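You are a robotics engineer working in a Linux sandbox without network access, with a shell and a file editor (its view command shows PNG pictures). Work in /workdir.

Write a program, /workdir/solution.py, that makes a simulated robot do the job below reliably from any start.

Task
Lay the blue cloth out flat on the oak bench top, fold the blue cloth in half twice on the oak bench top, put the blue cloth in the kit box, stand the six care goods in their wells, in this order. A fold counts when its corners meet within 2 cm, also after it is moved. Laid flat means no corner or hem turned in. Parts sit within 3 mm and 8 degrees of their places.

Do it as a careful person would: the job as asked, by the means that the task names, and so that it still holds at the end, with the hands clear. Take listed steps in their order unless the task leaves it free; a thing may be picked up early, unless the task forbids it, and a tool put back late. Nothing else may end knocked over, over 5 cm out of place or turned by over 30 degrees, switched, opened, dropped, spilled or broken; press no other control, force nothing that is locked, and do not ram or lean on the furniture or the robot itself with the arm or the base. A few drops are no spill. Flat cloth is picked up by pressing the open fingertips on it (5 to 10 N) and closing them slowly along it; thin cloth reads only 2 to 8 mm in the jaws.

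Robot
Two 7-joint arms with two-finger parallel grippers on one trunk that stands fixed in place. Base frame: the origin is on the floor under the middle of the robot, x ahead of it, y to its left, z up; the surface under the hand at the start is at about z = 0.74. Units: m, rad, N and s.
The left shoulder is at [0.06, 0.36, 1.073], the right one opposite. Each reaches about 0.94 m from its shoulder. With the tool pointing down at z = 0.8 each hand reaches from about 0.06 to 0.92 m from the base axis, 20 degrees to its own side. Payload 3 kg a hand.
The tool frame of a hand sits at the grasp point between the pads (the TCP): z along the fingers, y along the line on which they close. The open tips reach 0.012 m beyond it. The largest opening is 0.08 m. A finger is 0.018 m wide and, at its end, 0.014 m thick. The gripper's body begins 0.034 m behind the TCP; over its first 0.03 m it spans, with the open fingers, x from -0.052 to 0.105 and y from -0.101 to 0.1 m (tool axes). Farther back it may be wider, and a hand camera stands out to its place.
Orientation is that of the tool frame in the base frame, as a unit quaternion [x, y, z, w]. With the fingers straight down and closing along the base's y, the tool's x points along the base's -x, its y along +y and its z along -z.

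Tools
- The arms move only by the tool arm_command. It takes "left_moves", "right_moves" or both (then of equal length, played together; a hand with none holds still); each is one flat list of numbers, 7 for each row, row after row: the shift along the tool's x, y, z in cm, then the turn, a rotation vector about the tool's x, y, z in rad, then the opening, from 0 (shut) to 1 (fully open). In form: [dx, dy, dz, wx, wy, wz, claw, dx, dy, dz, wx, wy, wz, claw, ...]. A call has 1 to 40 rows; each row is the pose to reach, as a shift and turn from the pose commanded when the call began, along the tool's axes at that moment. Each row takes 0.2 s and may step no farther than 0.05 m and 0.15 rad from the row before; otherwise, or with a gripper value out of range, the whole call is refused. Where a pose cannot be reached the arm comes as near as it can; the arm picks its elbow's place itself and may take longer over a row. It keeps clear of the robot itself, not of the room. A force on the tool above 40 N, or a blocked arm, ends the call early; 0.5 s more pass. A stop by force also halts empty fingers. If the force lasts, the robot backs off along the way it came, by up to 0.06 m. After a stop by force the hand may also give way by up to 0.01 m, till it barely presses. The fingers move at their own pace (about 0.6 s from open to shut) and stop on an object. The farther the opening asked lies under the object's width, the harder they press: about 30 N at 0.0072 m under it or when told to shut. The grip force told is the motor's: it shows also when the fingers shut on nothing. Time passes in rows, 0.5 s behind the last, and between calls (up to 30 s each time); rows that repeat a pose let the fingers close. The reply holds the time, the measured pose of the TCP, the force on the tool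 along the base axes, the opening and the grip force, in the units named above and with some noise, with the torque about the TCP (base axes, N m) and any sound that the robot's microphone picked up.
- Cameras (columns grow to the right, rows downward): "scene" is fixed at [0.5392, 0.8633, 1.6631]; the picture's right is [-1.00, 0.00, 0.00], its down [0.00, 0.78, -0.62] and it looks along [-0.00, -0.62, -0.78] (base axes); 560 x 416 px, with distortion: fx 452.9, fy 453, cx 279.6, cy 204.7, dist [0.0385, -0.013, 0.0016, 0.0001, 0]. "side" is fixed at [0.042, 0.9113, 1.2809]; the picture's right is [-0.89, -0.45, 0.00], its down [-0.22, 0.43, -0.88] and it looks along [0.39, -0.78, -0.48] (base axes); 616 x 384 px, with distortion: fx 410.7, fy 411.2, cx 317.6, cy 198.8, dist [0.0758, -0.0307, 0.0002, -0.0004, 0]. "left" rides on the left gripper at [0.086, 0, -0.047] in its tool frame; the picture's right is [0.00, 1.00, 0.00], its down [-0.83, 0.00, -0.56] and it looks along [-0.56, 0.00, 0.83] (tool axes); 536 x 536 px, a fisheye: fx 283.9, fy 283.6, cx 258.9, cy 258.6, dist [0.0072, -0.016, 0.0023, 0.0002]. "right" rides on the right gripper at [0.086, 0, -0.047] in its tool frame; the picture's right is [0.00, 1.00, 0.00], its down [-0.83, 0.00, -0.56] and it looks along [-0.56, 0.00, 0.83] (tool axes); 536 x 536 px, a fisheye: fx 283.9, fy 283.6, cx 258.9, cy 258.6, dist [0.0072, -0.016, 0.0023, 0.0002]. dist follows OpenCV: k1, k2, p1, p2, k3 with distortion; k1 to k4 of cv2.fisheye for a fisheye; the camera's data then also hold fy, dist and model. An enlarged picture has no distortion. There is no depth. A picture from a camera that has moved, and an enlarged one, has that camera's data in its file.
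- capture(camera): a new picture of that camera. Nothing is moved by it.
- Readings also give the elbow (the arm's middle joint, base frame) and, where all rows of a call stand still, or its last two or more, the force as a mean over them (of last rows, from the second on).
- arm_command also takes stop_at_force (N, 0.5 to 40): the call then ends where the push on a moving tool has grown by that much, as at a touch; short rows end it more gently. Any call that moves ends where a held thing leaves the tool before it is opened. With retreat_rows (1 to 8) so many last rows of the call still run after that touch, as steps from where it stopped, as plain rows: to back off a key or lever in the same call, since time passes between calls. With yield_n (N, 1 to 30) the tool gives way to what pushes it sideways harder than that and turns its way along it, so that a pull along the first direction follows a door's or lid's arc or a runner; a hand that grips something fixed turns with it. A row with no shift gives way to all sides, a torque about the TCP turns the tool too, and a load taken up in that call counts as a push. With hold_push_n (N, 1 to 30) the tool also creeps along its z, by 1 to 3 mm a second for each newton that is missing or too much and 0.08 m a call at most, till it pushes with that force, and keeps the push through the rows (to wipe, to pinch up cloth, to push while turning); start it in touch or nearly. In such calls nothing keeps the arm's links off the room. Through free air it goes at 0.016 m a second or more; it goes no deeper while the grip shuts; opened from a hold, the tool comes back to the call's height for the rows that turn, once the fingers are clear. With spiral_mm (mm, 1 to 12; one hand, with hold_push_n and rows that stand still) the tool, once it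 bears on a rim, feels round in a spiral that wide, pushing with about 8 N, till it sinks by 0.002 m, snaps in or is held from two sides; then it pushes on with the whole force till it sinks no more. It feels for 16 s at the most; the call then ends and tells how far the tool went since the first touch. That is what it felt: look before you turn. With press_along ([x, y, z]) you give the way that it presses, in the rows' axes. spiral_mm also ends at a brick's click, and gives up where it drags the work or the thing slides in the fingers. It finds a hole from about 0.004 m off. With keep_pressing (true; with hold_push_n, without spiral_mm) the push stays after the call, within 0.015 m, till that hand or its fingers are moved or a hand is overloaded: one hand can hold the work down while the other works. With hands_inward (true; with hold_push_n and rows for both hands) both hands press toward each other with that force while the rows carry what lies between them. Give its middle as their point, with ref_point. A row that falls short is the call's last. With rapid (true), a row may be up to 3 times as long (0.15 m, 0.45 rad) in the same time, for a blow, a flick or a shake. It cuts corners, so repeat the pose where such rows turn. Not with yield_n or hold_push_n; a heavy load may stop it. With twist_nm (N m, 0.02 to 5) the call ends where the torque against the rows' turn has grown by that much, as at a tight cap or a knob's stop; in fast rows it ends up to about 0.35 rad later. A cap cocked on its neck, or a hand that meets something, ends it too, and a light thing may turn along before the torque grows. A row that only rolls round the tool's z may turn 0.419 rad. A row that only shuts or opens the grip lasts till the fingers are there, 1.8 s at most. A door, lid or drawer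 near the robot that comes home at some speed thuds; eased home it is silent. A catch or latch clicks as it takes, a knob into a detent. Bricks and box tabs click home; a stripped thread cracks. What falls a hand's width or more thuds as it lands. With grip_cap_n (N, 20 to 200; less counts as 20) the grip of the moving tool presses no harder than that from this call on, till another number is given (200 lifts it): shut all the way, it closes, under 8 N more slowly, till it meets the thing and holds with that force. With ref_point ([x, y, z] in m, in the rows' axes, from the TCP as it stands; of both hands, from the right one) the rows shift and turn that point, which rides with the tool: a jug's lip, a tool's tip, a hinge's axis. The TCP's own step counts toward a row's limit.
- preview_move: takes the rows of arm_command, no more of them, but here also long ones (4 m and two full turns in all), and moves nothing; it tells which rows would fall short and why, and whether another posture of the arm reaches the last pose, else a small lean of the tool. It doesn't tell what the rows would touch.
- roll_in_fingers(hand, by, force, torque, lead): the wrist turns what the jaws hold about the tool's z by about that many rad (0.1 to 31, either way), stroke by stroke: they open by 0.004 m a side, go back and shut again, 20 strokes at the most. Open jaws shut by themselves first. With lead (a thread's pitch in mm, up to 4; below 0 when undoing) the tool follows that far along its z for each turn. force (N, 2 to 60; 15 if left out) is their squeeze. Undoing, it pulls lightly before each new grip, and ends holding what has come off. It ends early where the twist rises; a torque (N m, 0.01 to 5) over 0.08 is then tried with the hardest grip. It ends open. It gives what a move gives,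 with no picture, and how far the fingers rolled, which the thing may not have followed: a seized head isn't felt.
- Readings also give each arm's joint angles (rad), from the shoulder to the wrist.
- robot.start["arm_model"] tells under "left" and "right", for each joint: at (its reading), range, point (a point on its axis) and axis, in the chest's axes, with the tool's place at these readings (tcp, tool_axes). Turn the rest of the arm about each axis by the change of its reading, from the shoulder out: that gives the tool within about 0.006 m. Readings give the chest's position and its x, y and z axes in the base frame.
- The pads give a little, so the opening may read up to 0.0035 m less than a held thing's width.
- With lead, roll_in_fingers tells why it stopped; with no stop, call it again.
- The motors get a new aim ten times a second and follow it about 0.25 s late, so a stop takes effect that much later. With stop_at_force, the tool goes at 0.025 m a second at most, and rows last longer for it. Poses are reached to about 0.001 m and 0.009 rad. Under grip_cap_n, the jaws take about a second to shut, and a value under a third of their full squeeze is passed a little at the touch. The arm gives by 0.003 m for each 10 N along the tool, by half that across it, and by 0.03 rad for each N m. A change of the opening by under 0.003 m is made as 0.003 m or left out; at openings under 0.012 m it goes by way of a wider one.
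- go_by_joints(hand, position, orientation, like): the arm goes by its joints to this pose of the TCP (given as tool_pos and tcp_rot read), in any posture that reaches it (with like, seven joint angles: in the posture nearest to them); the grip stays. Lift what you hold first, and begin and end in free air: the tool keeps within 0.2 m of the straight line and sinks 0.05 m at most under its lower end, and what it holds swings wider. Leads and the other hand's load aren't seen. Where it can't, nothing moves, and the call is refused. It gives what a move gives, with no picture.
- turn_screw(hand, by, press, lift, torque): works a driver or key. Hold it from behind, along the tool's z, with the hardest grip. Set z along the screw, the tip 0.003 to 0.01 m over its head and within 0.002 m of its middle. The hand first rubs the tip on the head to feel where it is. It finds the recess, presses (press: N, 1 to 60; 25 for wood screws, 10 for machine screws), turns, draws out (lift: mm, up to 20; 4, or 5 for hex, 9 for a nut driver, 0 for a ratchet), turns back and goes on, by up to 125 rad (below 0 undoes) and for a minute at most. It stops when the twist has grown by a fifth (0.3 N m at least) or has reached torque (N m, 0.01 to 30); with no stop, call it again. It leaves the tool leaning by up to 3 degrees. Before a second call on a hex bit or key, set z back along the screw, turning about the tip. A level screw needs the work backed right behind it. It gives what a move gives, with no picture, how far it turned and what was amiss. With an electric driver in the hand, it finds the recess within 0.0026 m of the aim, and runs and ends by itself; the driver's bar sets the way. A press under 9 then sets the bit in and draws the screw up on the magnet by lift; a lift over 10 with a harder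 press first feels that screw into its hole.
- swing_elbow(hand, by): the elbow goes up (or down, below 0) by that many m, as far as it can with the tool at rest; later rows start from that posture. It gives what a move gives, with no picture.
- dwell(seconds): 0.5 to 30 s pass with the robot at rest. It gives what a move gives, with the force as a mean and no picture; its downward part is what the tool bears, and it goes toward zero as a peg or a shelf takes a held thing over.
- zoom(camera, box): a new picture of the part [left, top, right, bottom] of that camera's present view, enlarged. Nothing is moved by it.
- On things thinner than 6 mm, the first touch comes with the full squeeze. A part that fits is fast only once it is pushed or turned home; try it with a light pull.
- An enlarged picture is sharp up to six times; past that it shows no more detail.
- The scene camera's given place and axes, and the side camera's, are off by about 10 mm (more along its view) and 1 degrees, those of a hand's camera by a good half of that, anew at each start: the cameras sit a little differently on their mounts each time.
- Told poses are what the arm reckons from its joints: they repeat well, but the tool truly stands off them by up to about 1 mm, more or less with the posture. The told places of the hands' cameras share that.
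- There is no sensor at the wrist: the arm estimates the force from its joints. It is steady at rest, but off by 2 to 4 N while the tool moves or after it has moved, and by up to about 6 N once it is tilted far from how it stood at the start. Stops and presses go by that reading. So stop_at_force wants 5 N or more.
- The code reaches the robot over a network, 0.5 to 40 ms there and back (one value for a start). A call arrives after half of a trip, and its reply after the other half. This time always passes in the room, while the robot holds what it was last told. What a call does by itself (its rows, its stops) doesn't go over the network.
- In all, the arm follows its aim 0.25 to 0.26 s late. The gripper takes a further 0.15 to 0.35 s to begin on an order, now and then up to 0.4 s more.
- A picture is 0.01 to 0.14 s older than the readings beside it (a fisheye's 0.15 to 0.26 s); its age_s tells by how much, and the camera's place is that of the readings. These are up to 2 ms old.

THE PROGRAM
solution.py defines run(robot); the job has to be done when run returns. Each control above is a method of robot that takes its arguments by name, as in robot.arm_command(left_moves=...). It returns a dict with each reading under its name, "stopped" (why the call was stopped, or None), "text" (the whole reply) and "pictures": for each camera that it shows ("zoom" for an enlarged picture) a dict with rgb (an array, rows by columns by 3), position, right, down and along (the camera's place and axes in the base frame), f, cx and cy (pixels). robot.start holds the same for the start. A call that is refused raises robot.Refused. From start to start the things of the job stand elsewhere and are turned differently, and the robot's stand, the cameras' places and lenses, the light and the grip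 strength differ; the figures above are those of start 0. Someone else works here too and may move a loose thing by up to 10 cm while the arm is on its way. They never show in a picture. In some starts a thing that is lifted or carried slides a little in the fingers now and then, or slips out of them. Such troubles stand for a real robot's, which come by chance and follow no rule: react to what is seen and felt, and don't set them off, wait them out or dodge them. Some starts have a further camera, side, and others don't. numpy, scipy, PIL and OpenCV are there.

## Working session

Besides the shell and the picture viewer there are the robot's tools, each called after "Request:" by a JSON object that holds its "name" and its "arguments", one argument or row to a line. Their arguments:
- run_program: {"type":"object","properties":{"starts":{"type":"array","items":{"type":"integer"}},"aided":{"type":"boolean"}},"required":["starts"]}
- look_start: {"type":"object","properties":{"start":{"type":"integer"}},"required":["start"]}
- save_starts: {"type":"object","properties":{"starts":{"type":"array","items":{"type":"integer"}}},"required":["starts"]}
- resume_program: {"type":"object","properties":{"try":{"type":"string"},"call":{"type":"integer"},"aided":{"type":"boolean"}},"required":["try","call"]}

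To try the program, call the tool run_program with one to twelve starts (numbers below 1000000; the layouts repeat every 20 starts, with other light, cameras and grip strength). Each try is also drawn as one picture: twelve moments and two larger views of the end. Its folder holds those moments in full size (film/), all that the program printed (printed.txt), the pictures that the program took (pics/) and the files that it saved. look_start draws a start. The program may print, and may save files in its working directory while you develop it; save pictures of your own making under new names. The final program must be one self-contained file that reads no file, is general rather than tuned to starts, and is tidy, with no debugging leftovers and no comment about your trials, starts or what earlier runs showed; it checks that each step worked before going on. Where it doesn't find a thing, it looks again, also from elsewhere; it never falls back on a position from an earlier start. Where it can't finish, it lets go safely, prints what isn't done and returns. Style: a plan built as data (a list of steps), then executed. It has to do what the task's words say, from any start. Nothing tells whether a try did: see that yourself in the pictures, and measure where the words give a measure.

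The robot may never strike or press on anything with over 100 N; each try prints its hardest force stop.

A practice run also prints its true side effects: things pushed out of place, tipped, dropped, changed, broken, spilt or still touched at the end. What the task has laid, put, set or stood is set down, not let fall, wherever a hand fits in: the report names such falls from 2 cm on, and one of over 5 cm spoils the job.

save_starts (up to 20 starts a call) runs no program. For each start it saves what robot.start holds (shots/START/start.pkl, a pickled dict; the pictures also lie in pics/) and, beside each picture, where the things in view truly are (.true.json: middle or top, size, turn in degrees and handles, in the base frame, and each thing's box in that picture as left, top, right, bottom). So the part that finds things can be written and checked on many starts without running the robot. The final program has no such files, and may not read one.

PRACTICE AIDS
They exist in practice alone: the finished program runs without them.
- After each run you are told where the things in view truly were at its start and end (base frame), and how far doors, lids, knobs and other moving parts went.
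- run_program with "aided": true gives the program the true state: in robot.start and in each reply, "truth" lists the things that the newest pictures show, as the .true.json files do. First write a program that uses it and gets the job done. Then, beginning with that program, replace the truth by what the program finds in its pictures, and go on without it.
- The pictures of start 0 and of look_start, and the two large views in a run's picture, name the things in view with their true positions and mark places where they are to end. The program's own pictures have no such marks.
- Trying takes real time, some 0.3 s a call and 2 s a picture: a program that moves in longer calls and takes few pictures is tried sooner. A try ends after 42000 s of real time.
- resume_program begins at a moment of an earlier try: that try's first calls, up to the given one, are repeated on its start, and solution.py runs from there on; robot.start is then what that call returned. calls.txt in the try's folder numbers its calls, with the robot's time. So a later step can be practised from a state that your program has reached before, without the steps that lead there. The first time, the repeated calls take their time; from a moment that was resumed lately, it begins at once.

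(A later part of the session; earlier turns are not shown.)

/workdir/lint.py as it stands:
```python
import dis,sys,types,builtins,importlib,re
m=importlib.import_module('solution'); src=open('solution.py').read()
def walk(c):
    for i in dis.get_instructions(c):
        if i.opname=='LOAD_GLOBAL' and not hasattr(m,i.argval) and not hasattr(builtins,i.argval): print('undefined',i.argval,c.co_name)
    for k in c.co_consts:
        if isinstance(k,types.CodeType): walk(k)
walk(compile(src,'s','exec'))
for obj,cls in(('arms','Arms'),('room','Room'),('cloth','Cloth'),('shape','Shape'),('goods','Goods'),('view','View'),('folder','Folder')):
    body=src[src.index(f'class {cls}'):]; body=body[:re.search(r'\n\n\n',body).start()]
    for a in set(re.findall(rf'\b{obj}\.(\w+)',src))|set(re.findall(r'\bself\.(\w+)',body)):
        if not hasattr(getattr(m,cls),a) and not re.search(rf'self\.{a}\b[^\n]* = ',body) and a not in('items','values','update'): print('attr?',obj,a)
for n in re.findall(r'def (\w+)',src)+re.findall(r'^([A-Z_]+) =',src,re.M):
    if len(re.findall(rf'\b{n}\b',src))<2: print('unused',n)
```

```bash
cd /workdir; ls; wc -l src/*.py dev/*.py; cat build.sh
```

```text
build.sh
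cam.py
dev
g_cloth_before_two.py
kin.py
lg.sh
lint.py
m1.txt
m2.txt
mock.py
mock2.py
mounts6.pkl
odd.sh
off.py
pics
queue.txt
r.sh
rr.sh
rs.sh
runs
sh2.py
sheet.py
shots
solution.py
src
src_037
src_053
src_060
src_065
src_077
src_old
start0
sumrun.sh
sumstarts.py
t1.py
t10.py
t11.py
t12.py
t13.py
t14.py
t15.py
t16.py
t17.py
t18.py
t19.py
t2.py
t20.py
t21.py
t22.py
t23.py
t24.py
t25.py
t26.py
t27.py
t28.py
t29.py
t3.py
t30.py
t31.py
t32.py
t33.py
t34.py
t35.py
t36.py
t37.py
t38.py
t39.py
t39b.py
t4.py
t40.py
t41.py
t42.py
t43.py
t44.py
t45.py
t46.py
t47.py
t48.py
t49.py
t5.py
t50.py
t51.py
t52.py
t53.py
t54.py
t55.py
t56.py
t57.py
t58.py
t59.py
t6.py
t60.py
t61.py
t62.py
t63.py
t64.py
t7.py
t8.py
t9.py
v
   396 src/a_core.py
    63 src/b_bench.py
   220 src/c_find.py
   127 src/d_shape.py
   191 src/e_room.py
   331 src/f_goods.py
   487 src/g_cloth.py
    59 src/h_plan.py
    45 dev/cyc.py
    19 dev/e1.py
     7 dev/e10.py
    16 dev/e11.py
    52 dev/e12.py
    16 dev/e2.py
    64 dev/e3.py
    42 dev/e4.py
    18 dev/e5.py
    22 dev/e6.py
    43 dev/e7.py
    25 dev/e8.py
    68 dev/e9.py
    76 dev/fold.py
    76 dev/full.py
    19 dev/goods_test.py
    41 dev/hooks.py
    38 dev/k.py
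   120 dev/lib.py
    22 dev/res.py
    25 dev/w.py
    20 dev/x.py
    32 dev/x_carry.py
    26 dev/x_faces.py
    37 dev/x_gather.py
     6 dev/x_steps.py
    22 dev/y.py
    13 dev/z.py
  2884 total
#!/bin/sh
cd /workdir; F=""; for n in "$@"; do F="$F dev/$n.py"; done; cat src/[a-y]*.py dev/hooks.py $F > solution.py; python3 lint.py
```

```bash
cd /workdir; cat src/g_cloth.py | head -420
```

```text
# ---------------------------------------------------------------- handling the cloth

# heights of the fingertips over the bench: short of the cloth, just clear of one layer, bearing on it
HOVER, SKIM, PRESS = 0.006, 0.0032, 0.001
PINCH_GAP = 0.044
GATHER = 14
SCOOP_GAP = 0.038
SCOOP_DEPTH = 0.026             # of the finger that stands on the pack, from the pack's edge
SCOOP_LEAN = 0.12               # brings the other finger down to the bench
SWINGS = (0, -0.4, 0.4, -0.8, 0.8)
STILL = np.zeros(2)


class Cloth:
    """Looks at the cloth, pinches it and lets it go."""

    def __init__(self, arms, room):
        self.arms, self.room = arms, room
        self.shape = None
        self.shunned = []           # hands and places at which a pinch has just failed

    def outline_in(self, view, grain=0.001):
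        room = self.room
        low, high = room.edges[[0, 2]] + 0.003, room.edges[[1, 3]] - 0.003
        plan = view.plan(low, high, BENCH_Z + 0.002, grain)
        blue = ((warmth(plan) < -0.02) & (plan[..., 1] > plan[..., 0])).astype(np.uint8)
        box = room.bay + turned([(-0.11, -0.11), (-0.11, 0.11), (0.22, 0.11), (0.22, -0.11)], room.box_heading())
        in_box = cv2.fillConvexPoly(np.zeros_like(blue), np.int32((box - low)[:, ::-1] / grain), 1)
        blue &= (in_box == 0) | (plan[..., 1] > 1.28 * plan[..., 0] + 3)
        found = outlines(cv2.morphologyEx(blue, cv2.MORPH_OPEN, np.ones((3, 3))), low, grain)
        outline, area = max(found, key=lambda f: f[1], default=(None, 0.0))
        return Shape(outline) if area > 0.004 else None

    def aside(self, hand):
        """Where a hand waits while the other one works on the cloth."""
        return Pose(0.58, self.room.work[1] + 0.44 * SIDE[hand], 0.96, -SIDE[hand] * np.pi / 2)

    def see(self, around=None):
        """Finds the cloth's outline from above; looks from elsewhere if it is not under the camera."""
        work = self.room.work
        if around is None:
            around = work if self.shape else work + [0, 0.15]
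        for shift in ((0, 0), (0, 0.25), (0, -0.25), (0.15, 0.1), (-0.1, 0.1)):
            above = {h: view_pose(h, around - [0, 0.02 * SIDE[h]], -SIDE[h] * np.pi / 2, 0.38, 0.45) for h in HANDS}
            hand, other = sorted(HANDS, key=lambda h: norm(camera_place(above[h])[:2] - around) + 0.015 * SIDE[h])
            self.shape = self.outline_in(self.arms.look_from(hand, {other: self.aside(other), hand: above[hand]}))
            if self.shape and norm(self.shape.middle - around) < 0.13:
                return self.shape
            around = self.shape.middle if self.shape else work + shift
        raise Trouble("the cloth is not to be seen")

    def curls(self):
        """The corners of the flat cloth, each with how far it sticks out when seen at a slant from across the cloth."""
        flat, found = self.shape, []
        self.arms.travel({h: camera_at(flat.centre + [0, 0.36 * SIDE[h]], -SIDE[h] * np.pi / 2, 0.2, 0.45) for h in HANDS},
                         within=0.06, rest=1)
        for hand in HANDS:
            slanted = self.outline_in(self.arms.look(hand))
            if not slanted or slanted.share < 0.8:
                raise Trouble("the cloth is not to be seen from the side")
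            far = sorted(flat.frame, key=lambda corner: corner[1] * SIDE[hand])[:2]
            found += [(-slanted.tip_at(corner).short, corner) for corner in far]
        return found

    def pinch_poses(self, hand, xy, ridge, gap, swings=(0,)):
        """Poses that pinch up a ridge of about this heading at xy, the plainest first, with their cost."""
        middle, options = middle_yaw(hand, xy), []
        cramped = 4 * max(0.42 - norm(xy - SHOULDER[hand][:2]), 0.0)
        shunned = any(h == hand and norm(xy - place) < 0.01 for h, place in self.shunned)
        for flip, swing, pitch in product((0, np.pi), swings, (0, -0.15, 0.15, -0.3, 0.3, 0.45)):
            pose = over_bench(pitched(xy, 0, wrap(ridge + flip + swing, middle), pitch, gap), HOVER)
            if in_reach(hand, pose) and self.room.clearance(pose) > 0.004 and not shunned:
                options.append((cramped + 0.5 * abs(swing) + abs(pitch) + 0.03 * abs(pose.yaw - middle), pose))
        return sorted(options)

    def pinch_one(self, hand, *spot):
        options = self.pinch_poses(hand, *spot)
        if not options:
            raise Trouble(f"the {hand} hand cannot reach the cloth")
        return {hand: options[0][1]}

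    def pinch_pair(self, spots, swings=(0,), turn=0.0):
        """The cost of poses for both hands that leave room between the arms, and the poses (None if there are none)."""
        options = [[(cost, pose, arm_balls(hand, pose)) for cost, pose in self.pinch_poses(hand, *spot, swings)
                    if abs(pose.yaw + turn - middle_yaw(hand, self.room.work + [0, 0.12 * SIDE[hand]])) < 2.3]
                   for hand, spot in zip(HANDS, spots)]
        for left, right in sorted(product(*options), key=lambda pair: pair[0][0] + pair[1][0]):
            if room_between(left[2], right[2]) > 0.029:
                return left[0] + right[0], dict(left=left[1], right=right[1])
        return np.inf, None

    def come_down(self, poses, level=PRESS):
        """Brings the fingertips down to this level, two hands from outside; an idle hand steps aside."""
        if not poses:
            raise Trouble("the hands cannot both reach the cloth")
        arms = self.arms
        self.shunned += [(h, xy_of(p)) for h, p in poses.items()]
        ways = {h: arms.route(h, self.aside(h)) for h in HANDS}
        for hand, pose in poses.items():
            outside, above = (within_reach(hand, shifted(pose, by, 0.09)) for by in (apart(poses, hand), (0, 0)))
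            ways[hand] = arms.route(hand, outside._replace(z=CLEAR_Z)) + [above, over_bench(pose, 0.018)]
        arms.go(ways)
        self.settle(poses, np.linspace(level + 0.006, level, 5))

    def settle(self, poses, levels):
        """Lowers the fingertips level by level: a press that begins in free air, or fast, would bounce."""
        self.arms.move({h: [over_bench(p, level) for level in levels] for h, p in poses.items()})

    def rub(self, slides, gap, rows, force, lead=2, rest=2):
        """Presses on the cloth while each hand slides that far and its fingers go to this gap."""
        poses = {h: self.arms.pose(h) for h in slides}
        ways = {h: [shifted(p, slides[h] * k)._replace(gap=p.gap + (gap - p.gap) * k) for k in np.linspace(0, 1, rows)]
                for h, p in poses.items()}
        if self.arms.move(ways, lead=lead, rest=rest, hold_push_n=force):
            self.arms.set_gap(slides, gap, rest=rest)

    def pinch(self, poses, drifts=None, force=7, level=PRESS):
        """Presses the open fingertips on the cloth and shuts them slowly, drifting so that no hem is strained."""
        self.come_down(poses, level)
        self.rub(drifts or dict.fromkeys(poses, STILL), 0.0, 9, force, rest=6)
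        self.lift(poses, 0.03)
        self.check_hold(poses)

    def gather(self, poses):
        """Pinches up two plies: from wide open, pressing so firmly that the lower one comes along, and less to shut."""
        self.come_down(poses)
        self.rub(dict.fromkeys(poses, STILL), 0.012, 10, GATHER, lead=4, rest=4)
        self.lift(poses, 0.0003 * GATHER, step=0.002, rest=1)
        self.arms.set_gap(poses, 0.0, rest=3)
        self.lift(poses, 0.016, step=0.006, rest=1)
        self.check_hold(poses)

    def scoop(self, poses, way):
        """Takes hold of the pack's edge that faces this way: one finger stands on it, the other comes from the bench."""
        self.pinch({h: leant(p, -SCOOP_LEAN * way) for h, p in poses.items()}, dict.fromkeys(poses, -way * SCOOP_GAP / 2),
                   force=6, level=PRESS + 0.004)

    def lift(self, hands, height, **options):
        self.arms.move({h: [shifted(self.arms.pose(h), (0, 0), height)] for h in hands}, **options)

    def check_hold(self, hands):
        if min(map(self.arms.gap, hands)) < 0.0007:
            raise Trouble("the cloth is not in the fingers")
        self.shunned = []

    def press_and_slide(self, slides, gap):
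        """Irons the cloth under the hands while they slide and their fingers open; then takes them off it."""
        self.settle({h: self.arms.pose(h) for h in slides}, (SKIM, 0.002, PRESS))
        self.rub(slides, gap, 6, 6)
        self.ease_off(slides, 0.0035)

    def ease_off(self, hands, height):
        """Takes the push away slowly, or the cloth would snap back."""
        self.lift(hands, height, step=height / 6)
        self.rise(hands)

    def rise(self, hands):
        poses = {h: self.arms.pose(h) for h in hands}
        self.arms.go({h: [within_reach(h, shifted(p, by, dz)) for by, dz in (((0, 0), 0.07), (apart(poses, h), 0.10))]
                      for h, p in poses.items()}, step=0.025)
        self.shunned = []

    def carry(self, poses, stations, width=None):
        """The ways of one hand, or of two as a pair, through stations (middle, height over the bench, turn so far)."""
        ways = {hand: [] for hand in poses}
        for (middle, height, turn), (hand, pose) in product(stations, poses.items()):
            offset = xy_of(pose) - middle_of(poses)
            xy = middle + turned(offset * width / 2 / norm(offset) if width else offset, turn)
            moved = Pose(*xy, BENCH_Z + height, pose.yaw + turn, *turned(pose[4:6], turn), 0.0)
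            ways[hand].append(within_reach(hand, moved))
        return ways

    def let_go(self):
        """Lowers the cloth if it hangs from a hand, opens the fingers and takes the hands away."""
        arms = self.arms
        holding = [h for h in HANDS if arms.asked_gap[h] == 0 and arms.gap(h) > 0.0007]
        if holding:
            arms.move({h: [within_reach(h, arms.pose(h)._replace(z=min(arms.pose(h).z, BENCH_Z + 0.05)))] for h in holding})
            arms.set_gap(holding, 0.04)
        arms.part_hands()


def over_bench(pose, level):
    """The pose at the height that leaves its fingertips this far over the bench."""
    lean = norm(np.array(pose[4:6]))
    return pose._replace(z=BENCH_Z + level + TIP * np.cos(lean) + 0.009 * np.sin(lean))


def middle_of(poses):
    return np.mean([xy_of(pose) for pose in poses.values()], axis=0)


def apart(poses, hand):
    """A step away from the other hand, if there is one: the longer, the closer they are."""
    offset = xy_of(poses[hand]) - middle_of(poses)
    return (len(poses) - 1) * np.clip(0.15 - norm(offset), 0.02, 0.09) * unit(heading(offset))


# ---------------------------------------------------------------- spreading the cloth

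GIVE_UP = 3000                  # s on the robot's clock, after which the cloth is not laid out anew
FLAT = 0.007                    # how much a hem of the flat cloth may be short


class Spreader:
    """Works on the cloth until it lies flat."""

    def __init__(self, cloth):
        self.cloth, self.arms, self.room = cloth, cloth.arms, cloth.room
        self.begin()

    def begin(self):
        self.held = []              # the places at which the cloth was last let go
        self.over = False           # whether it was turned over then, which leaves the held hem turned in
        self.ironed = []            # the directions in which it was ironed since
        self.skimmed = []           # the turned-in tips that were skimmed since
        self.largest = 0.0          # the share of its area that has shown at best
        self.stalls = 0             # how often in a row that has not grown

    def spread(self):
        self.begin()
        while self.arms.clock() < GIVE_UP:
            try:
                shape = self.cloth.see()
                if len(self.ironed) >= 2 and shape.is_flat(FLAT + 0.001 * len(self.ironed)):
                    return
                if ends := self.next_stroke(shape):
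                    self.stroke(ends)
                else:
                    self.rehang(shape)
            except Trouble as trouble:
                print("while spreading the cloth:", trouble)
                self.cloth.let_go()
        raise Trouble("the cloth does not lie flat")

    def next_stroke(self, shape):
        """The two opposite tips to stroke next, or None if stroking will not help."""
        def may_yield(tip):
            return tip.short > BLUNT and all(tip.short < old.short - 0.004 or norm(tip.xy - old.xy) > 0.07
                                             for old in self.skimmed)

        def urge(ends):
            across = ends[0].xy - ends[1].xy
            times = sum(abs(across @ way) > 0.25 for way in self.ironed)
            return (times == 0) - norm(across) - 0.008 * times

        if not shape.lies_open():
            return None
        diagonals = [shape.tips()[first::2] for first in (0, 1)]
        if shape.flaps():
            return next((ends for ends in diagonals if any(map(may_yield, ends))), None)
        if shape.is_nearly_square() and norm(shape.sides[0]) > CLOTH_SIDE - 0.012 and not self.over and len(self.ironed) < 4:
            return max(diagonals, key=urge)
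        return None

    def stroke(self, ends):
        """Skims two opposite tips outward. If neither is turned in, it irons them and draws their diagonal straight."""
        cloth = self.cloth
        flaps = [tip for tip in ends if tip.short > BLUNT]
        tips = dict(zip(HANDS, sorted(ends, key=lambda tip: -tip.xy[1])))
        across = tips["left"].xy - tips["right"].xy
        outward = {h: SIDE[h] * across / norm(across) for h in HANDS}
        depth = {h: max(0.055, 2 * tip.short + 0.022) for h, tip in tips.items()}
        self.skimmed += flaps
        self.ironed += [] if flaps else [outward["left"]]
        poses = cloth.pinch_pair([(tips[h].xy - depth[h] * outward[h], heading(across), 0.0) for h in HANDS], SWINGS)[1]
        cloth.come_down(poses, SKIM)
        beyond = 0.012 if flaps else -0.014
        self.arms.move({h: [over_bench(shifted(p, (depth[h] + beyond) * outward[h]), SKIM)] for h, p in poses.items()},
                       step=0.008)
        if flaps:
            cloth.rise(poses)
        else:
            slack = np.clip(CLOTH_SIDE * np.sqrt(2) - 0.002 - norm(across), 0.002, 0.08)
            cloth.press_and_slide({h: slack / 2 * outward[h] for h in HANDS}, 0.0)

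    def rehang(self, shape):
        """Hangs the cloth by two corners and lays it down; the other way up if a hanging corner stayed turned under."""
        self.stalls = 0 if shape.share > self.largest + 0.04 else self.stalls + 1
        self.largest, self.ironed, self.skimmed = max(self.largest, shape.share), [], []
        tucks = [tip.xy for tip in shape.flaps() if self.held and norm(tip.xy - self.held).min() > 0.15]
        over = bool(tucks) and not self.over
        if over:
            avoid, dislike = tucks, 1.5
        else:
            avoid, dislike = self.held, 3.0 if self.over else 0.9 * (shape.share > 0.56)
        stuck = self.stalls >= (4 if shape.share < 0.7 else 9)
        poses = not stuck and self.best_pair(shape, avoid, dislike, deep=shape.share < 0.65 and self.stalls % 2)
        if poses:
            self.stretch_and_lay(shape, poses, over)
            self.held, self.over = [xy_of(self.arms.pose(hand)) for hand in HANDS], over
        else:
            self.begin()
            self.tow(shape, aloft=stuck)

    def best_pair(self, shape, avoid, dislike, deep):
        """The poses for the two vertices most worth holding, or None. One place to avoid costs `dislike`, two far more."""
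        def merit_of(a, b):
            avoided = sum(any(norm(vertex.xy - xy) < 0.08 for xy in avoid) for vertex in (a, b))
            return pair_merit(shape, a, b) - dislike * avoided - 3 * (avoided == 2)

        pairs = [(merit_of(a, b), a, b) for a, b in permutations(shape.vertices, 2)
                 if norm(a.xy - b.xy) > 0.13 and abs(wrap(heading(a.xy - b.xy) - np.pi / 2)) < 1.62]
        best = (max((pair[0] for pair in pairs), default=0) - 1.5 - (dislike + 0.5) * len(avoid), None)
        for merit, a, b in sorted(pairs, key=lambda pair: -pair[0]):
            if merit < best[0]:
                break
            spots = [spot_at(a, deep), spot_at(b, deep)]
            turn = wrap(np.pi / 2 - heading(spots[0][0] - spots[1][0]))
            cost, poses = self.cloth.pinch_pair(spots, SWINGS, turn)
            best = max(best, (merit - 0.8 * cost - 0.25 * abs(turn), poses), key=lambda option: option[0])
        return best[1]

    def tow(self, shape, aloft):
        """Drags the cloth to the work square; from the box's side, or if it is there already, it goes through the air."""
        cloth, work = self.cloth, self.room.work
        way = work - shape.middle
        hand = "right" if way[1] > 0.12 else "left"
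        aloft = aloft or hand == "right" or norm(way) < 0.05
        ahead = shape.points[np.argmax((shape.points - shape.middle) @ way
                                       - 3 * np.abs(cross(shape.points - shape.middle, way)))]
        xy = shape.middle + (0.6 if aloft or shape.share > 0.4 else 0.1) * (ahead - shape.middle)
        poses = cloth.pinch_one(hand, xy, heading(way), 0.05, (0, -0.5, 0.5, -1.0, 1.0))
        cloth.pinch(poses)
        if aloft:
            stations = [(xy, 0.30, 0), (work + [0.13, 0], 0.28, 0), (work - [0.11, 0], 0.03, 0)]
        else:
            stations = [(xy + way, 0.045, 0), (xy + way, 0.03, 0)]
        self.arms.go(cloth.carry(poses, stations), within=0.04)
        self.arms.set_gap([hand], 0.05)

    def stretch_and_lay(self, shape, poses, over):
        """Hangs the cloth from both hands, draws it taut and lays it down behind them, the other way up if `over`."""
        arms, cloth = self.arms, self.cloth
        across = xy_of(poses["left"]) - xy_of(poses["right"])
        turn = wrap(np.pi / 2 - heading(across))
        way = np.array([np.sign(cross(across, shape.middle - middle_of(poses))) * (-1 if over else 1), 0])
        give = {h: SIDE[h] * PINCH_GAP / 2 * abs(cross(unit(p.yaw), across)) / norm(across) for h, p in poses.items()}
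        cloth.pinch(poses, {h: -give[h] * across / norm(across) * (norm(across) > 0.2) for h in HANDS})
        middle, end = middle_of(poses), self.room.work + way * (CLOTH_SIDE / 2 - 0.03)
        start = np.minimum(end - 0.33 * way + [0, 0.02], 0.80)
        arms.go(cloth.carry(poses, [(middle + (start - middle) * k ** 2, 0.10 + 0.21 * k ** 0.5, turn * k)
                                    for k in np.linspace(0.1, 1, 5)], arms.span()), within=0.04)
        arms.move(cloth.carry(poses, [(start, 0.31, turn)], 0.35), step=0.005, stop_at_force=6)
        width = arms.span() - 0.005
        end[1] += max(0.0, width - 0.245) * 0.7
        slope = ((0, 0.29), (0.35, 0.235), (0.92, 0.035), (1, 0.03 if over else TIP + HOVER))
        arms.go(cloth.carry(poses, [(start + (end - start) * k, height, turn) for k, height in slope], width), step=0.035)
        if over:
            arms.set_gap(HANDS, PINCH_GAP)
            cloth.rise(HANDS)
        else:
            cloth.press_and_slide({h: 0.015 * way + [0, give[h]] for h in HANDS}, PINCH_GAP)


def spot_at(vertex, deep):
    """Where to pinch a vertex of the outline, the heading of the ridge, and the opening. A deep pinch takes one layer."""
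    inset = 0.055 if deep else np.clip(0.027 / np.tan(vertex.angle / 2), 0.02, 0.035)
    return vertex.xy + inset * unit(vertex.inward), vertex.inward, PINCH_GAP


# ---------------------------------------------------------------- folding the cloth and putting it away

BOX_ENTRY = 0.11                # from the middle of the compartment
HANG = 0.17                     # a fold this high over the bench leaves both halves hanging
OBLONG = 0.012
TAUT = 0.241                    # between the hands that hold the first fold
DRAG, LAID = 0.03, 0.021        # heights of the hand that draws a fold along, and that lets it go


def scoop_spot(shape, facing):
    """Where open fingers stand astride the pack's edge that faces this way, and that edge's own outward direction."""
    a, b = sorted((corner.xy for corner in shape.corners), key=lambda xy: xy @ facing)[2:]
    middle, way = (a + b) / 2, unit(wrap(heading(a - b) + np.pi / 2, heading(facing), np.pi))
    edge = shape.points[np.abs(cross(shape.points - middle, way)) < 0.01]
    return middle + way * (((edge - middle) @ way).max() - SCOOP_DEPTH + SCOOP_GAP / 2), way


class Folder:
    """Folds the flat cloth twice and draws it into the box."""

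    def __init__(self, cloth):
        self.cloth, self.arms, self.room = cloth, cloth.arms, cloth.room

    def lower_side(self, line):
        """Which half of the flat cloth is to lie below: the one with the shorter hem, unless a curled corner would be tucked."""
        shape, curls = self.cloth.shape, self.cloth.curls()

        def risk(side):
            a, b = (corner.xy for corner in shape.corners if side * cross(corner.xy - shape.centre, line) > 0)
            curl = max(height for height, xy in curls if side * cross(xy - shape.centre, line) > 0)
            return norm(a - b) + 3 * max(curl - 0.008, 0)

        return np.array([min((-1, 1), key=risk), 0])

    def fold_first(self):
        """Pinches the middle line near both hems, lifts until both halves hang, and lays them down, the fold leading."""
        arms, cloth, room = self.arms, self.cloth, self.room
        centre, lines = cloth.shape.middle_lines()
        line = max(lines, key=lambda line: abs(line[1]))
        line = line * np.sign(line[1]) * (1 - PINCH_GAP / norm(line))
        way = self.lower_side(line)
        centre = centre - 0.002 * way       # the half that lies below loses a little in the bend
        end = np.array([max(room.edges[0] + 0.085, 0.43), room.work[1]]) + 0.26 * np.maximum(way, 0)
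        slope = [(end - before * way, height, np.pi / 2 - heading(line))
                 for before, height in ((0.26, HANG), (0.26, 0.15), (0.13, 0.105), (0.015, DRAG), (0.0, LAID))]
        poses = cloth.pinch_pair([(centre + SIDE[h] * line / 2, heading(line), PINCH_GAP) for h in HANDS])[1]
        cloth.pinch(poses)
        width = max(norm(line), TAUT)
        arms.go(cloth.carry(poses, [(centre, HANG, 0), slope[0]], width), step=0.025, rest=2)
        cloth.check_hold(poses)
        arms.go(cloth.carry(poses, slope[1:], width), step=0.025)
        arms.set_gap(poses, 0.03)
        arms.go({h: [within_reach(h, shifted(arms.pose(h), 0.03 * way, 0.02))] for h in poses}, step=0.02)
        cloth.rise(poses)
        if not cloth.see(end - 0.07 * way).is_oblong(CLOTH_SIDE / 2, CLOTH_SIDE, OBLONG + self.leeway()):
            raise Trouble("the halves do not lie on each other")
```

```bash
cd /workdir; sed -n 420,490p src/g_cloth.py; cat src/h_plan.py; cat dev/x_faces.py; cat dev/x.py; cat dev/full.py; cat dev/res.py; cat dev/hooks.py
```

```text
    def fold_second(self):
        """Gathers both plies in the oblong's middle and lays its halves on each other; tidies the pack if need be."""
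        cloth = self.cloth
        centre, lines = cloth.shape.middle_lines()
        poses = cloth.pinch_one("left", centre, heading(min(lines, key=norm)), FULL_GAP)
        cloth.gather(poses)
        pack = self.draw_over_edge(poses)
        for _ in range(2):
            if pack.is_pack(0.0085 + self.leeway()) or not pack.is_pack(0.04):
                break
            xy, way = scoop_spot(pack, np.array([0, -1]))
            poses = cloth.pinch_one("left", xy, heading(way) + np.pi / 2, SCOOP_GAP)
            cloth.scoop(poses, way)
            pack = self.draw_over_edge(poses)
        if not pack.is_pack(0.0085 + self.leeway()):
            raise Trouble("the quarters do not lie on each other")

    def draw_over_edge(self, poses):
        """Draws the held fold back over the bench's left edge, which smooths the plies, and lays it down facing the box."""
        arms, cloth, room = self.arms, self.cloth, self.room
        lanes = sorted(np.arange(max(room.edges[0] + 0.11, 0.47), 0.7, 0.02), key=lambda x: abs(x - 0.54))
        others = room.bystanders[room.bystanders[:, 1] > room.work[1] - 0.15, 0]
        x, turn = max(lanes, key=lambda x: np.abs(others - x).min(initial=0.13)), -poses["left"].yaw
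        beyond, end = np.array([(x, room.edges[3] + 0.05), (x, room.work[1] - 0.01)])
        arms.go(cloth.carry(poses, [(middle_of(poses), HANG, 0), (beyond - [0, 0.15], HANG, turn)]), step=0.035)
        cloth.check_hold(poses)
        arms.go(cloth.carry(poses, [(beyond, HANG, turn), (beyond, DRAG, turn)]), step=0.035, rest=2)
        over, *laying = cloth.carry(poses, [(beyond - [0, 0.17], DRAG, turn), (beyond - [0, 0.27], 0.04, turn),
                                            (end, 0.036, turn)])["left"]
        arms.go({"left": [over] + [pose._replace(lean_y=0.55) for pose in laying]}, step=0.025)
        arms.set_gap(poses, 0.02)
        cloth.rise(poses)
        return cloth.see(end + [0, 0.06])

    def leeway(self):
        """The checks ask for less once there is little time left to begin anew."""
        return np.interp(self.arms.clock(), (GIVE_UP - 900, GIVE_UP - 300), (0.0, 0.004))

    def stow(self):
        """Scoops up the pack's fold with the right hand and draws the pack over the rim into the box."""
        arms, cloth, room = self.arms, self.cloth, self.room
        room.look_at_box()
        into = unit(room.box_heading())
        xy, way = scoop_spot(cloth.shape, into)
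        turn = wrap(heading(into) - heading(way))
        stations = [(xy + 0.015 * way, 0.055, 0)] + [
            (room.bay + into * along, height, turn)
            for along, height in ((-BOX_ENTRY, 0.067), (-0.02, 0.067), (0.045, 0.028), (0.062, 0.023))]
        options = [(min(room.goods_clearance(p) for p in cloth.carry({"right": pose}, stations)["right"]), cost, pose)
                   for cost, pose in cloth.pinch_poses("right", xy, heading(way) + np.pi / 2, SCOOP_GAP)]
        if not options:
            raise Trouble("the right hand cannot reach the pack")
        poses = {"right": min(options, key=lambda option: option[1] - 50 * min(option[0], 0.015))[2]}
        cloth.scoop(poses, way)
        arms.go(cloth.carry(poses, stations), step=0.02)
        arms.set_gap(poses, 0.024)
        cloth.rise(poses)
        room.look_at_box()
        self.check_stowed()

    def check_stowed(self, within=0.013):
        room = self.room
        shape = self.cloth.see(room.bay)
        if np.abs(turned(shape.points - room.bay, -room.box_heading())).max() > BAY_SIDE / 2:
            raise Trouble("the cloth is not inside the box")
        if not shape.is_pack(within + self.leeway()):
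            raise Trouble("the cloth has not stayed folded")


# ---------------------------------------------------------------- the plan

# undo: how to let go after a failure; back: how many steps earlier to begin again; vital: later steps depend on it
Step = namedtuple("Step", "name action undo tries back vital", defaults=(3, 0, True))


def make_plan(arms):
    room = Room(arms)
    goods, cloth = Goods(arms, room), Cloth(arms, room)
    spreader, folder = Spreader(cloth), Folder(cloth)
    return [
        Step("look over the bench", room.survey, arms.part_hands),
        *[Step(f"get the {good.name} out of the cloth's way", partial(goods.clear_away, good), goods.let_go,
               tries=5, vital=False) for good in GOODS],
        Step("lay the cloth out flat", spreader.spread, cloth.let_go, tries=1),
        Step("fold the cloth in half", folder.fold_first, cloth.let_go, tries=20, back=1),
        Step("fold the cloth in half again", folder.fold_second, cloth.let_go, tries=20, back=2),
        Step("put the cloth in the kit box", folder.stow, cloth.let_go, tries=20, back=3),
        *[Step(f"stand the {good.name} in its well", partial(goods.stand_in_well, good), goods.let_go,
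               tries=5, vital=False) for good in GOODS],
        Step("have every good in its well", goods.check_all, goods.let_go, tries=4, back=len(GOODS), vital=False),
        Step("have the cloth still folded in the box", partial(folder.check_stowed, 0.016), arms.part_hands,
             tries=2, vital=False),
    ]


def execute(plan):
    """Takes the steps in their order, repeating those that fail. Returns the names of those not done."""
    failures, done, index = Counter(), set(), 0
    while index < len(plan):
        step = plan[index]
        try:
            step.action()
            done.add(index)
            index += 1
        except Trouble as trouble:
            print(f"could not {step.name}: {trouble}")
            with suppress(Trouble):
                step.undo()
            failures[index] += 1
            done -= set(range(index - step.back, index + 1)) if step.vital else {index}
            if failures[index] < step.tries:
                index -= step.back
            elif step.vital:
                break
            else:
                failures[index] = 0
                index += 1
    return [step.name for index, step in enumerate(plan) if index not in done]


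def run(robot):
    arms = Arms(robot)
    left_undone = execute(make_plan(arms))
    with suppress(Trouble):
        arms.travel({hand: parked(hand) for hand in HANDS})
    print("not done: " + "; ".join(left_undone) if left_undone else "the job is done")
def corners(): return np.array(_TR['blue cloth']['own_corners'])
def I(v): return np.int32(np.round(np.array(v)*1000)).tolist()
def run(robot):
    V.update(variant()); g=V.get; globals().update({k:v for k,v in V.items() if k.isupper()}); a,room,C=rebuild(robot,g('base','077_start136')); F=Folder(C); room.look_at_box=lambda:None; H='left'
    TAG[0]='see'; cam=[h for h in HANDS if h in robot.start['pictures']]; cam=cam[0] if len(cam)==1 else g('cam','left'); s=C.shape=C.outline_in(a.look(cam)); report('pre',s)
    edge=_TR['oak bench top']['top'][1]+.6 if 'top' in _TR['oak bench top'] else _TR['oak bench top']['centre'][1]+.6; log('RES edge',edge,room.edges)
    centre,lines=s.middle_lines(); long=max(lines,key=norm); way=long/norm(long)*np.sign(long[1]); u=turned(way,-np.pi/2)
    c0=corners(); o=np.argsort(c0[:,:2]@way); (Lb,Ub),(Lt,Ut)=[sorted(x,key=lambda i:c0[i,2]) for x in(o[:2],o[2:])]; o=[Lb,Ub,Ut,Lt]
    side=np.sign((c0[:,:2].mean(0)-centre)@u)    # towards the open edge
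    def tell(tag,ref=None,cam=H):
        TAG[0]=tag; a.call('capture',camera=cam); p=a.pose(H); c=corners()[o]-(ref if ref is not None else [p.x,p.y,.74])
        log('RES',tag.ljust(7),'x',I(c[:,0]),'y',I(c[:,1]),'z',I(c[:,2]),'gap',int(1000*norm(c[:,None]-c).max()),'o',a.gap(H),'F',a.force(H),np.round(p[:6],3))
    tell('pre',[*centre,.74])
    over=g('over',.028); inset=.045; end=centre+way*norm(long)/2
    pose=over_bench(pitched(end-inset*way,0,wrap(heading(way),middle_yaw(H,end),np.pi),0,.07),HOVER); C.come_down({H:pose})
    p=a.pose(H); goal=p._replace(y=edge+over-inset,yaw=p.yaw+np.pi/2-heading(way))
    a.move({H:[goal]},step=g('dstep',.02),lead=4,rest=2,hold_push_n=g('force',10)); C.ease_off({H:0},.004)
    TAG[0]='see'; a.travel({H:view_pose(H,np.array([goal.x,edge-.1]),0.,.3,.45)},rest=1,within=.06); tell('over',[goal.x,edge,.74])
    c=corners(); x=c[[Ut,Lt],0].mean()-side*g('inx',.035); yb=c[[Lb,Ub],1].mean(); xb=c[[Lb,Ub],0].mean()-side*g('inx',.035); th=g('th',1.15)
    grip=Pose(x,edge+.016,BENCH_Z+g('gz',.002),0.,0.,-th,.08)
    a.go({H:[Pose(x,edge+.08,.9,0.,0.,-.5),shifted(grip,(0,.06),.02),shifted(grip,(0,.05)),grip]},rest=1); tell('ready')
    a.move({H:[grip._replace(gap=k) for k in np.linspace(.07,0,6)]},rest=4); tell('grip')
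    ye=yb+g('short',.023); span=grip.y-ye
    path=[Pose(x+(xb-x)*k,grip.y-span*k,BENCH_Z+h,0.,0.,l,0.) for k,h,l in g('path',((.04,.03,-.75),(.25,.075,-.3),(.5,.09,0),(.8,.07,.3),(.97,.04,.42),(1,.022,.42)))]
    a.go({H:path[:3]},step=.025); tell('mid'); a.go({H:path[3:]},step=.02); tell('down')
    a.set_gap([H],g('open',.03),rest=2); p=a.pose(H); a.go({H:[shifted(p,(0,-.03),.002),shifted(p,(0,-.05),.03)]},step=.015); C.rise({H:0}); TAG[0]='see'; C.see(np.array([xb,yb+.07])); tell('pack',corners()[Lb]*[1,1,0]+[0,0,.74])
def corners(): return np.array(_TR['blue cloth']['own_corners'])
def I(v): return np.int32(np.round(np.array(v)*1000)).tolist()
def run(robot):
    V.update(variant()); g=V.get; globals().update({k:v for k,v in V.items() if k.isupper()}); a,room,C=rebuild(robot,g('base','077_start136')); F=Folder(C); room.look_at_box=lambda:None; H='left'
    TAG[0]='see'; cam=[h for h in HANDS if h in robot.start['pictures']]; cam=cam[0] if len(cam)==1 else g('cam','left'); s=C.shape=C.outline_in(a.look(cam)); report('pre',s)
    o=g('o',[2,1,0,3])
    def tell(tag,cam=H):
        TAG[0]=tag; a.call('capture',camera=cam); p=a.pose(cam); c=corners()[o]; c=c-[*c[0,:2],.74]
        log('RES',tag.ljust(7),'x',I(c[:,0]),'y',I(c[:,1]),'z',I(c[:,2]),'gap',int(1000*norm(c[:,None]-c).max()),'o',a.gap(cam),'F',a.force(cam),np.round(p[:6],3))
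    tell('pre')
    if g('turn',1):
        pose=over_bench(pitched(s.centre,0,0.,0,.07),HOVER+.003); C.come_down({H:pose},PRESS+.003)
        p=a.pose(H); goal=p._replace(x=room.bay[0],y=room.work[1],yaw=p.yaw-np.pi+.01)
        a.move({H:[goal]},step=.02,lead=4,rest=2,hold_push_n=g('force',10)); C.ease_off({H:0},.004)
        TAG[0]='see'; s=C.see(xy_of(goal)); tell('turned')
    after(Cloth,'scoop',lambda *r:tell('scoop','right'))
    before(Arms,'set_gap',lambda s,h,gap,**k:gap==.024 and tell('laid','right'))
    try: F.stow()
    except Trouble as e: log('TROUBLE',e)
    tell('box','right')
import sys as _sys
V={}
def minutes(): return (_time.time()-_T0)/60
def safely(fn,*a,**k):
    try: fn(*a,**k)
    except Late: raise
    except Exception as e: log('HOOKERR',repr(e))
def after(owner,name,fn):
    f=getattr(owner,name) if owner else globals()[name]
    def g(*a,**k):
        r=f(*a,**k); safely(fn,r,*a,**k); return r
    setattr(owner,name,g) if owner else globals().__setitem__(name,g)
def before(owner,name,fn):
    f=getattr(owner,name)
    def g(*a,**k): safely(fn,*a,**k); return f(*a,**k)
    setattr(owner,name,g)
def found(good,p):
    t=_TR.get(good.name)
    if t: log('found',good.name,'stands' if stands(p) else 'lies','fit',round(p.fit,2),'err',np.round((middle_of_good(good,p)-t['centre'])*1000,1),'tilt',t.get('tilt'),round(np.degrees(np.arccos(p.axis[2]))),'yaw',t.get('yaw'),round(np.degrees(heading(p.axis))))
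_K=[0]; _ACT=['']
def _seen(s,*a,**k):
    who=_sys._getframe(3).f_code.co_name; up=_sys._getframe(4).f_code.co_name
    tag={'fold_first':'f1','check_stowed':'box','draw_over_edge':'f2'}.get(who)
    if not tag: tag=_K[0]; _K[0]+=1
    if 'blue cloth' in _TR: report(tag,s)
after(Cloth,'see',_seen)
after(Room,'survey',lambda r,s:log('edges',s.edges,'bay',s.bay,'work',s.work))
after(None,'locate',lambda r,v,g,*a:found(g,r))
after(None,'fit_slide',lambda r,v,g,f:log('slide',round((r.foot-f)[2]*1000),'fit',round(r.fit,2)))
after(Room,'follow_box',lambda r,*a,**k:log('follow',r))
after(None,'fit_level',lambda r,s,p:_sys._getframe(3).f_code.co_name=='hover_over' and found(s[0].good,r))
before(Goods,'grip',lambda s,pl,p,h:log('pick',h.good.name,np.array(p[:6]),h[1:]))
before(Goods,'release',lambda s:log('release',np.array(s.arms.pose('right')[:3])))
before(Cloth,'check_hold',lambda s,hs:log('hold',{h:s.arms.gap(h) for h in hs}))
before(Spreader,'stroke',lambda s,e:_ACT.__setitem__(0,('BRUSH ' if max(t.short for t in e)>BLUNT else 'SMOOTH ')+str([round(t.short*1000) for t in e])+f' D={norm(e[0].xy-e[1].xy)*1000:.0f}'))
after(Cloth,'gather',lambda r,s,p:log('GATHER',s.arms.gap('left'),'0.0',np.array(p['left'][:4])))
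before(Spreader,'tow',lambda s,sh,aloft:_ACT.__setitem__(0,f'TOW {aloft}'))
before(Spreader,'stretch_and_lay',lambda s,sh,p,o:_ACT.__setitem__(0,f'LAY {o} {s.stalls}'))
def _down(s,poses,*a): log(_ACT[0] or 'DOWN',[np.array(p[:4]) for p in (poses or {}).values()]); _ACT[0]=''
before(Cloth,'come_down',_down)
def _curls(r,s):
    c=np.array(_TR['blue cloth']['own_corners']); log('CURLS',[(int(round(1000*k)),int(round(1000*(c[np.argmin(norm(c[:,:2]-xy)),2]-.74)))) for k,xy in r])
after(Cloth,'curls',_curls)
def print(*a): _print(*a); log('TROUBLE' if a[0].startswith('while') else 'FAILED' if a[0].startswith('could') else 'RESULT',*a)
class Late(Exception): pass
def _way(r,s,l): log("WAY",r)
after(Folder,"lower_side",_way)
def _late(*a):
    if minutes()>V.get('limit',85): raise Late
before(Spreader,'rehang',_late); before(Spreader,'stroke',_late)
def traced(plan):
    def act(step):
        log('STEP',step.name,'call',_N[0]); TAG[0]='see_'+'-'.join(step.name.split()[:3:2]+step.name.split()[-1:]); step.action()
    return [s._replace(action=partial(act,s)) for s in plan]
def topple(a,room,G,C,seed):
    R='right'; rng=np.random.default_rng(seed)
    s=C.see(); poses=C.pinch_one('left',s.middle,0.,.05,(0,.5,-.5,1,-1)); C.pinch(poses); a.go(C.carry(poses,[(s.middle,.2,0),(room.work+[0,.38],.1,0),(room.work+[0,.38],.04,0)])); a.set_gap(['left'],.05)
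    for k,g in enumerate(GOODS):
        TAG[0]='top'
        try:
            G.pick(g,G.find(g)); p=a.pose(R); xy=xy_of(p)+(room.wells[g]-xy_of(p))*rng.uniform(.2,1.1); xy[0]=max(xy[0],room.edges[0]+.15)
            a.reach(within_reach(R,pitched(xy,.85,p.yaw,.5,0.))); a.set_gap([R],.07); a.call('dwell',seconds=2); a.look(R); log('LYING',_TR[g.name])
        except Trouble as e: log('TOPPLE',e)
def run(robot):
    V.update(variant()); globals().update({k:v for k,v in V.items() if k.isupper()}); a=Arms(robot); plan=make_plan(a); room=plan[0].action.__self__; G=plan[-2].action.__self__; C=plan[7].action.__self__.cloth; plan=traced(plan)
    try:
        if V.get('topple'): execute(plan[:1]); topple(a,room,G,C,V['topple']); log('UNDONE',execute(plan[-8:-1]))
        elif V.get('quick'): execute(plan[:1]); C.see(); log('UNDONE',execute(plan[-3:-2]))
        else: log('UNDONE',execute(plan))
    except Late: log('LATE')
    a.travel({h:parked(h) for h in HANDS}); a.call('capture',camera='scene')
    for g in GOODS: t=_TR[g.name]; log('END',g.name,t['centre'],t.get('tilt'),np.round((t['centre'][:2]-room.wells[g])*1000))
    report('end')
def _late2(*a):
    if minutes()>V.get('limit',85)+12: raise Late
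before(Goods,'stand_in_well',_late2)

def report(tag,s=None):
    t=_TR['blue cloth']; c=np.array(t['own_corners'])
    log('SHAPE',tag,*(('area',round(s.area/CLOTH_SIDE**2,3),'frame',np.int32(norm(np.array(s.sides))*1000),'miss',int(s.missing*1000),*((np.int32(s.spans(1)*1000),np.int32(s.spans(2)[:2]*1000)) if s.is_nearly_square() else ()),*(('tips',[round(t.short*1000) for t in s.tips()]) if s.lies_open() else ())) if s else ()),'| open',t['lies_open'],'top',t['top_z'],np.int32([1000*norm(c[i]-c[j]) for i,j in((0,1),(1,2),(2,3),(3,0),(0,2),(1,3))]),np.int32(np.round((c-c.mean(0))[:,:2]*1000)).tolist())
def rebuild(robot,base,gaps=None):
    import glob,re
    a=Arms(robot); room=Room(a); d=f'/workdir/runs/{base}'
    for h in HANDS: a.mount[h]=_pickle.load(open(sorted(glob.glob(f'{d}/snap*see*_{h}.pkl'))[-1],'rb'))['mount']
    l=[l for l in open(d+'/log.txt') if l.startswith('edges')][0]; v=np.array(list(map(float,re.findall(r'-?\d+\.\d*',l))))
    room.edges,room.bay,room.work=v[:4],v[4:6],v[6:8]; a.walls=(v[1]+.005,v[2]-.005)
    room.wells={g:room.bay+[0,-.145] for g in GOODS}
    for f in sorted(glob.glob(f'{d}/snap*.pkl')):
        for t in _pickle.load(open(f,'rb'))['truth'] or []: _TR[t['name']]=t
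    room.goods={g:np.array(_TR[g.name]['centre'][:2]) for g in GOODS}
    C=Cloth(a,room); C.shape=True
    a.asked_gap={h:a.gap(h) if a.gap(h)>.01 else 0.0 for h in HANDS}
    return a,room,C
def variant():
    import fcntl
    with open('/workdir/queue.txt','r+') as f:
        fcntl.flock(f,fcntl.LOCK_EX); L=f.read().strip().split('\n'); f.seek(0); f.truncate(); f.write('\n'.join(L[1:]))
    log('VARIANT',L[0]); return eval('dict('+L[0]+')')

# ================= development hooks
import time as _time, pickle as _pickle
_T0=_time.time(); _N=[0,0]; _ARMS=[None]; TAG=['']
_print=print
def log(*a):
    with open('log.txt','a') as f, np.printoptions(precision=4,suppress=True,linewidth=200): _print(*a,file=f)
def truth(name):
    for t in _ARMS[0].readings.get('truth') or []:
        if t['name']==name: return t
_TR={}
_call=Arms.call
def _logged(self,control,**kw):
    _ARMS[0]=self
    try: r=_call(self,control,**kw)
    except Trouble as e:
        log('REFUSED',control,e); raise
    _N[0]+=1
    for t in r.get('truth') or []: _TR[t['name']]=t
    if control in('capture','zoom'):
        _N[1]+=1; cam=kw['camera']; c=truth('blue cloth')
        _pickle.dump({'pic':r['pictures'][cam if control=='capture' else 'zoom'],'cloth':c,'mount':self.mount.get(cam),'truth':r.get('truth'),'st':{k:v for k,v in self.readings.items() if k not in('pictures','text','truth')}},open(f'snap{_N[1]:03d}_{TAG[0]}_{cam}.pkl','wb'))
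        log(f'#{_N[0]} snap{_N[1]} {cam} {TAG[0]}',(c.get('own_corners'),c.get('lies_open'),c.get('top_z')) if c else '')
    else:
        hs=[h for h in HANDS if h+'_moves' in kw or kw.get('hand')==h]
        n=max([len(kw.get(h+'_moves',[]))//7 for h in HANDS])
        msg=f"#{_N[0]} {control if control!='arm_command' else ''} n={n} {({k:v for k,v in kw.items() if 'moves' not in k and k not in('like','position','orientation','press_along')}) or ''} real={_time.time()-_T0:.0f} clk={r.get('clock')}"
        if control=='preview_move': msg+=' '+r['text']
        else:
            for h in hs: msg+=f" {h[0].upper()}={np.round(self.pose(h)[:6],4).tolist()} F={r.get(h+'_force')} o={r.get(h+'_opening')} g={r.get(h+'_gripper_force')} e={r.get(h+'_elbow')[1]} q3={r.get(h+'_joint angles')[2]}"
            if r.get('stopped'): msg+=' STOP '+str(r['stopped'])[:200]
            extra=[l for l in r['text'].split('\n') if any(w in l for w in('short','reach','sound','heard','limit','left the')) and not r.get('stopped')]
            if extra: msg+='\nTEXT '+' | '.join(extra)[:400]
        log(msg)
    return r
Arms.call=_logged
_STARTS={(0.6581,0.2306):0,(0.4804,0.0669):1,(0.483,0.0473):2,(0.5956,0.2632):3,(0.676,0.1743):4,(0.5148,0.1834):5,(0.4802,0.0689):6,(0.5914,0.1984):7,(0.4807,0.2654):8,(0.5423,0.1109):9,(0.6035,0.1539):10,(0.6719,0.0375):11,(0.5235,0.2892):12,(0.5981,0.2269):13,(0.5152,0.0684):14,(0.603,0.1384):15,(0.4085,-0.0387):16,(0.4698,0.2728):17,(0.6165,0.19):18,(0.4077,0.0501):19}
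def start_id(robot):
    p=np.array(robot.start['left_tool_pos'][:2]); return min(_STARTS.items(),key=lambda kv:np.linalg.norm(p-kv[0]))[1]
def thing(robot,name):
    return [t for t in robot.start['truth'] if t['name']==name][0]
```

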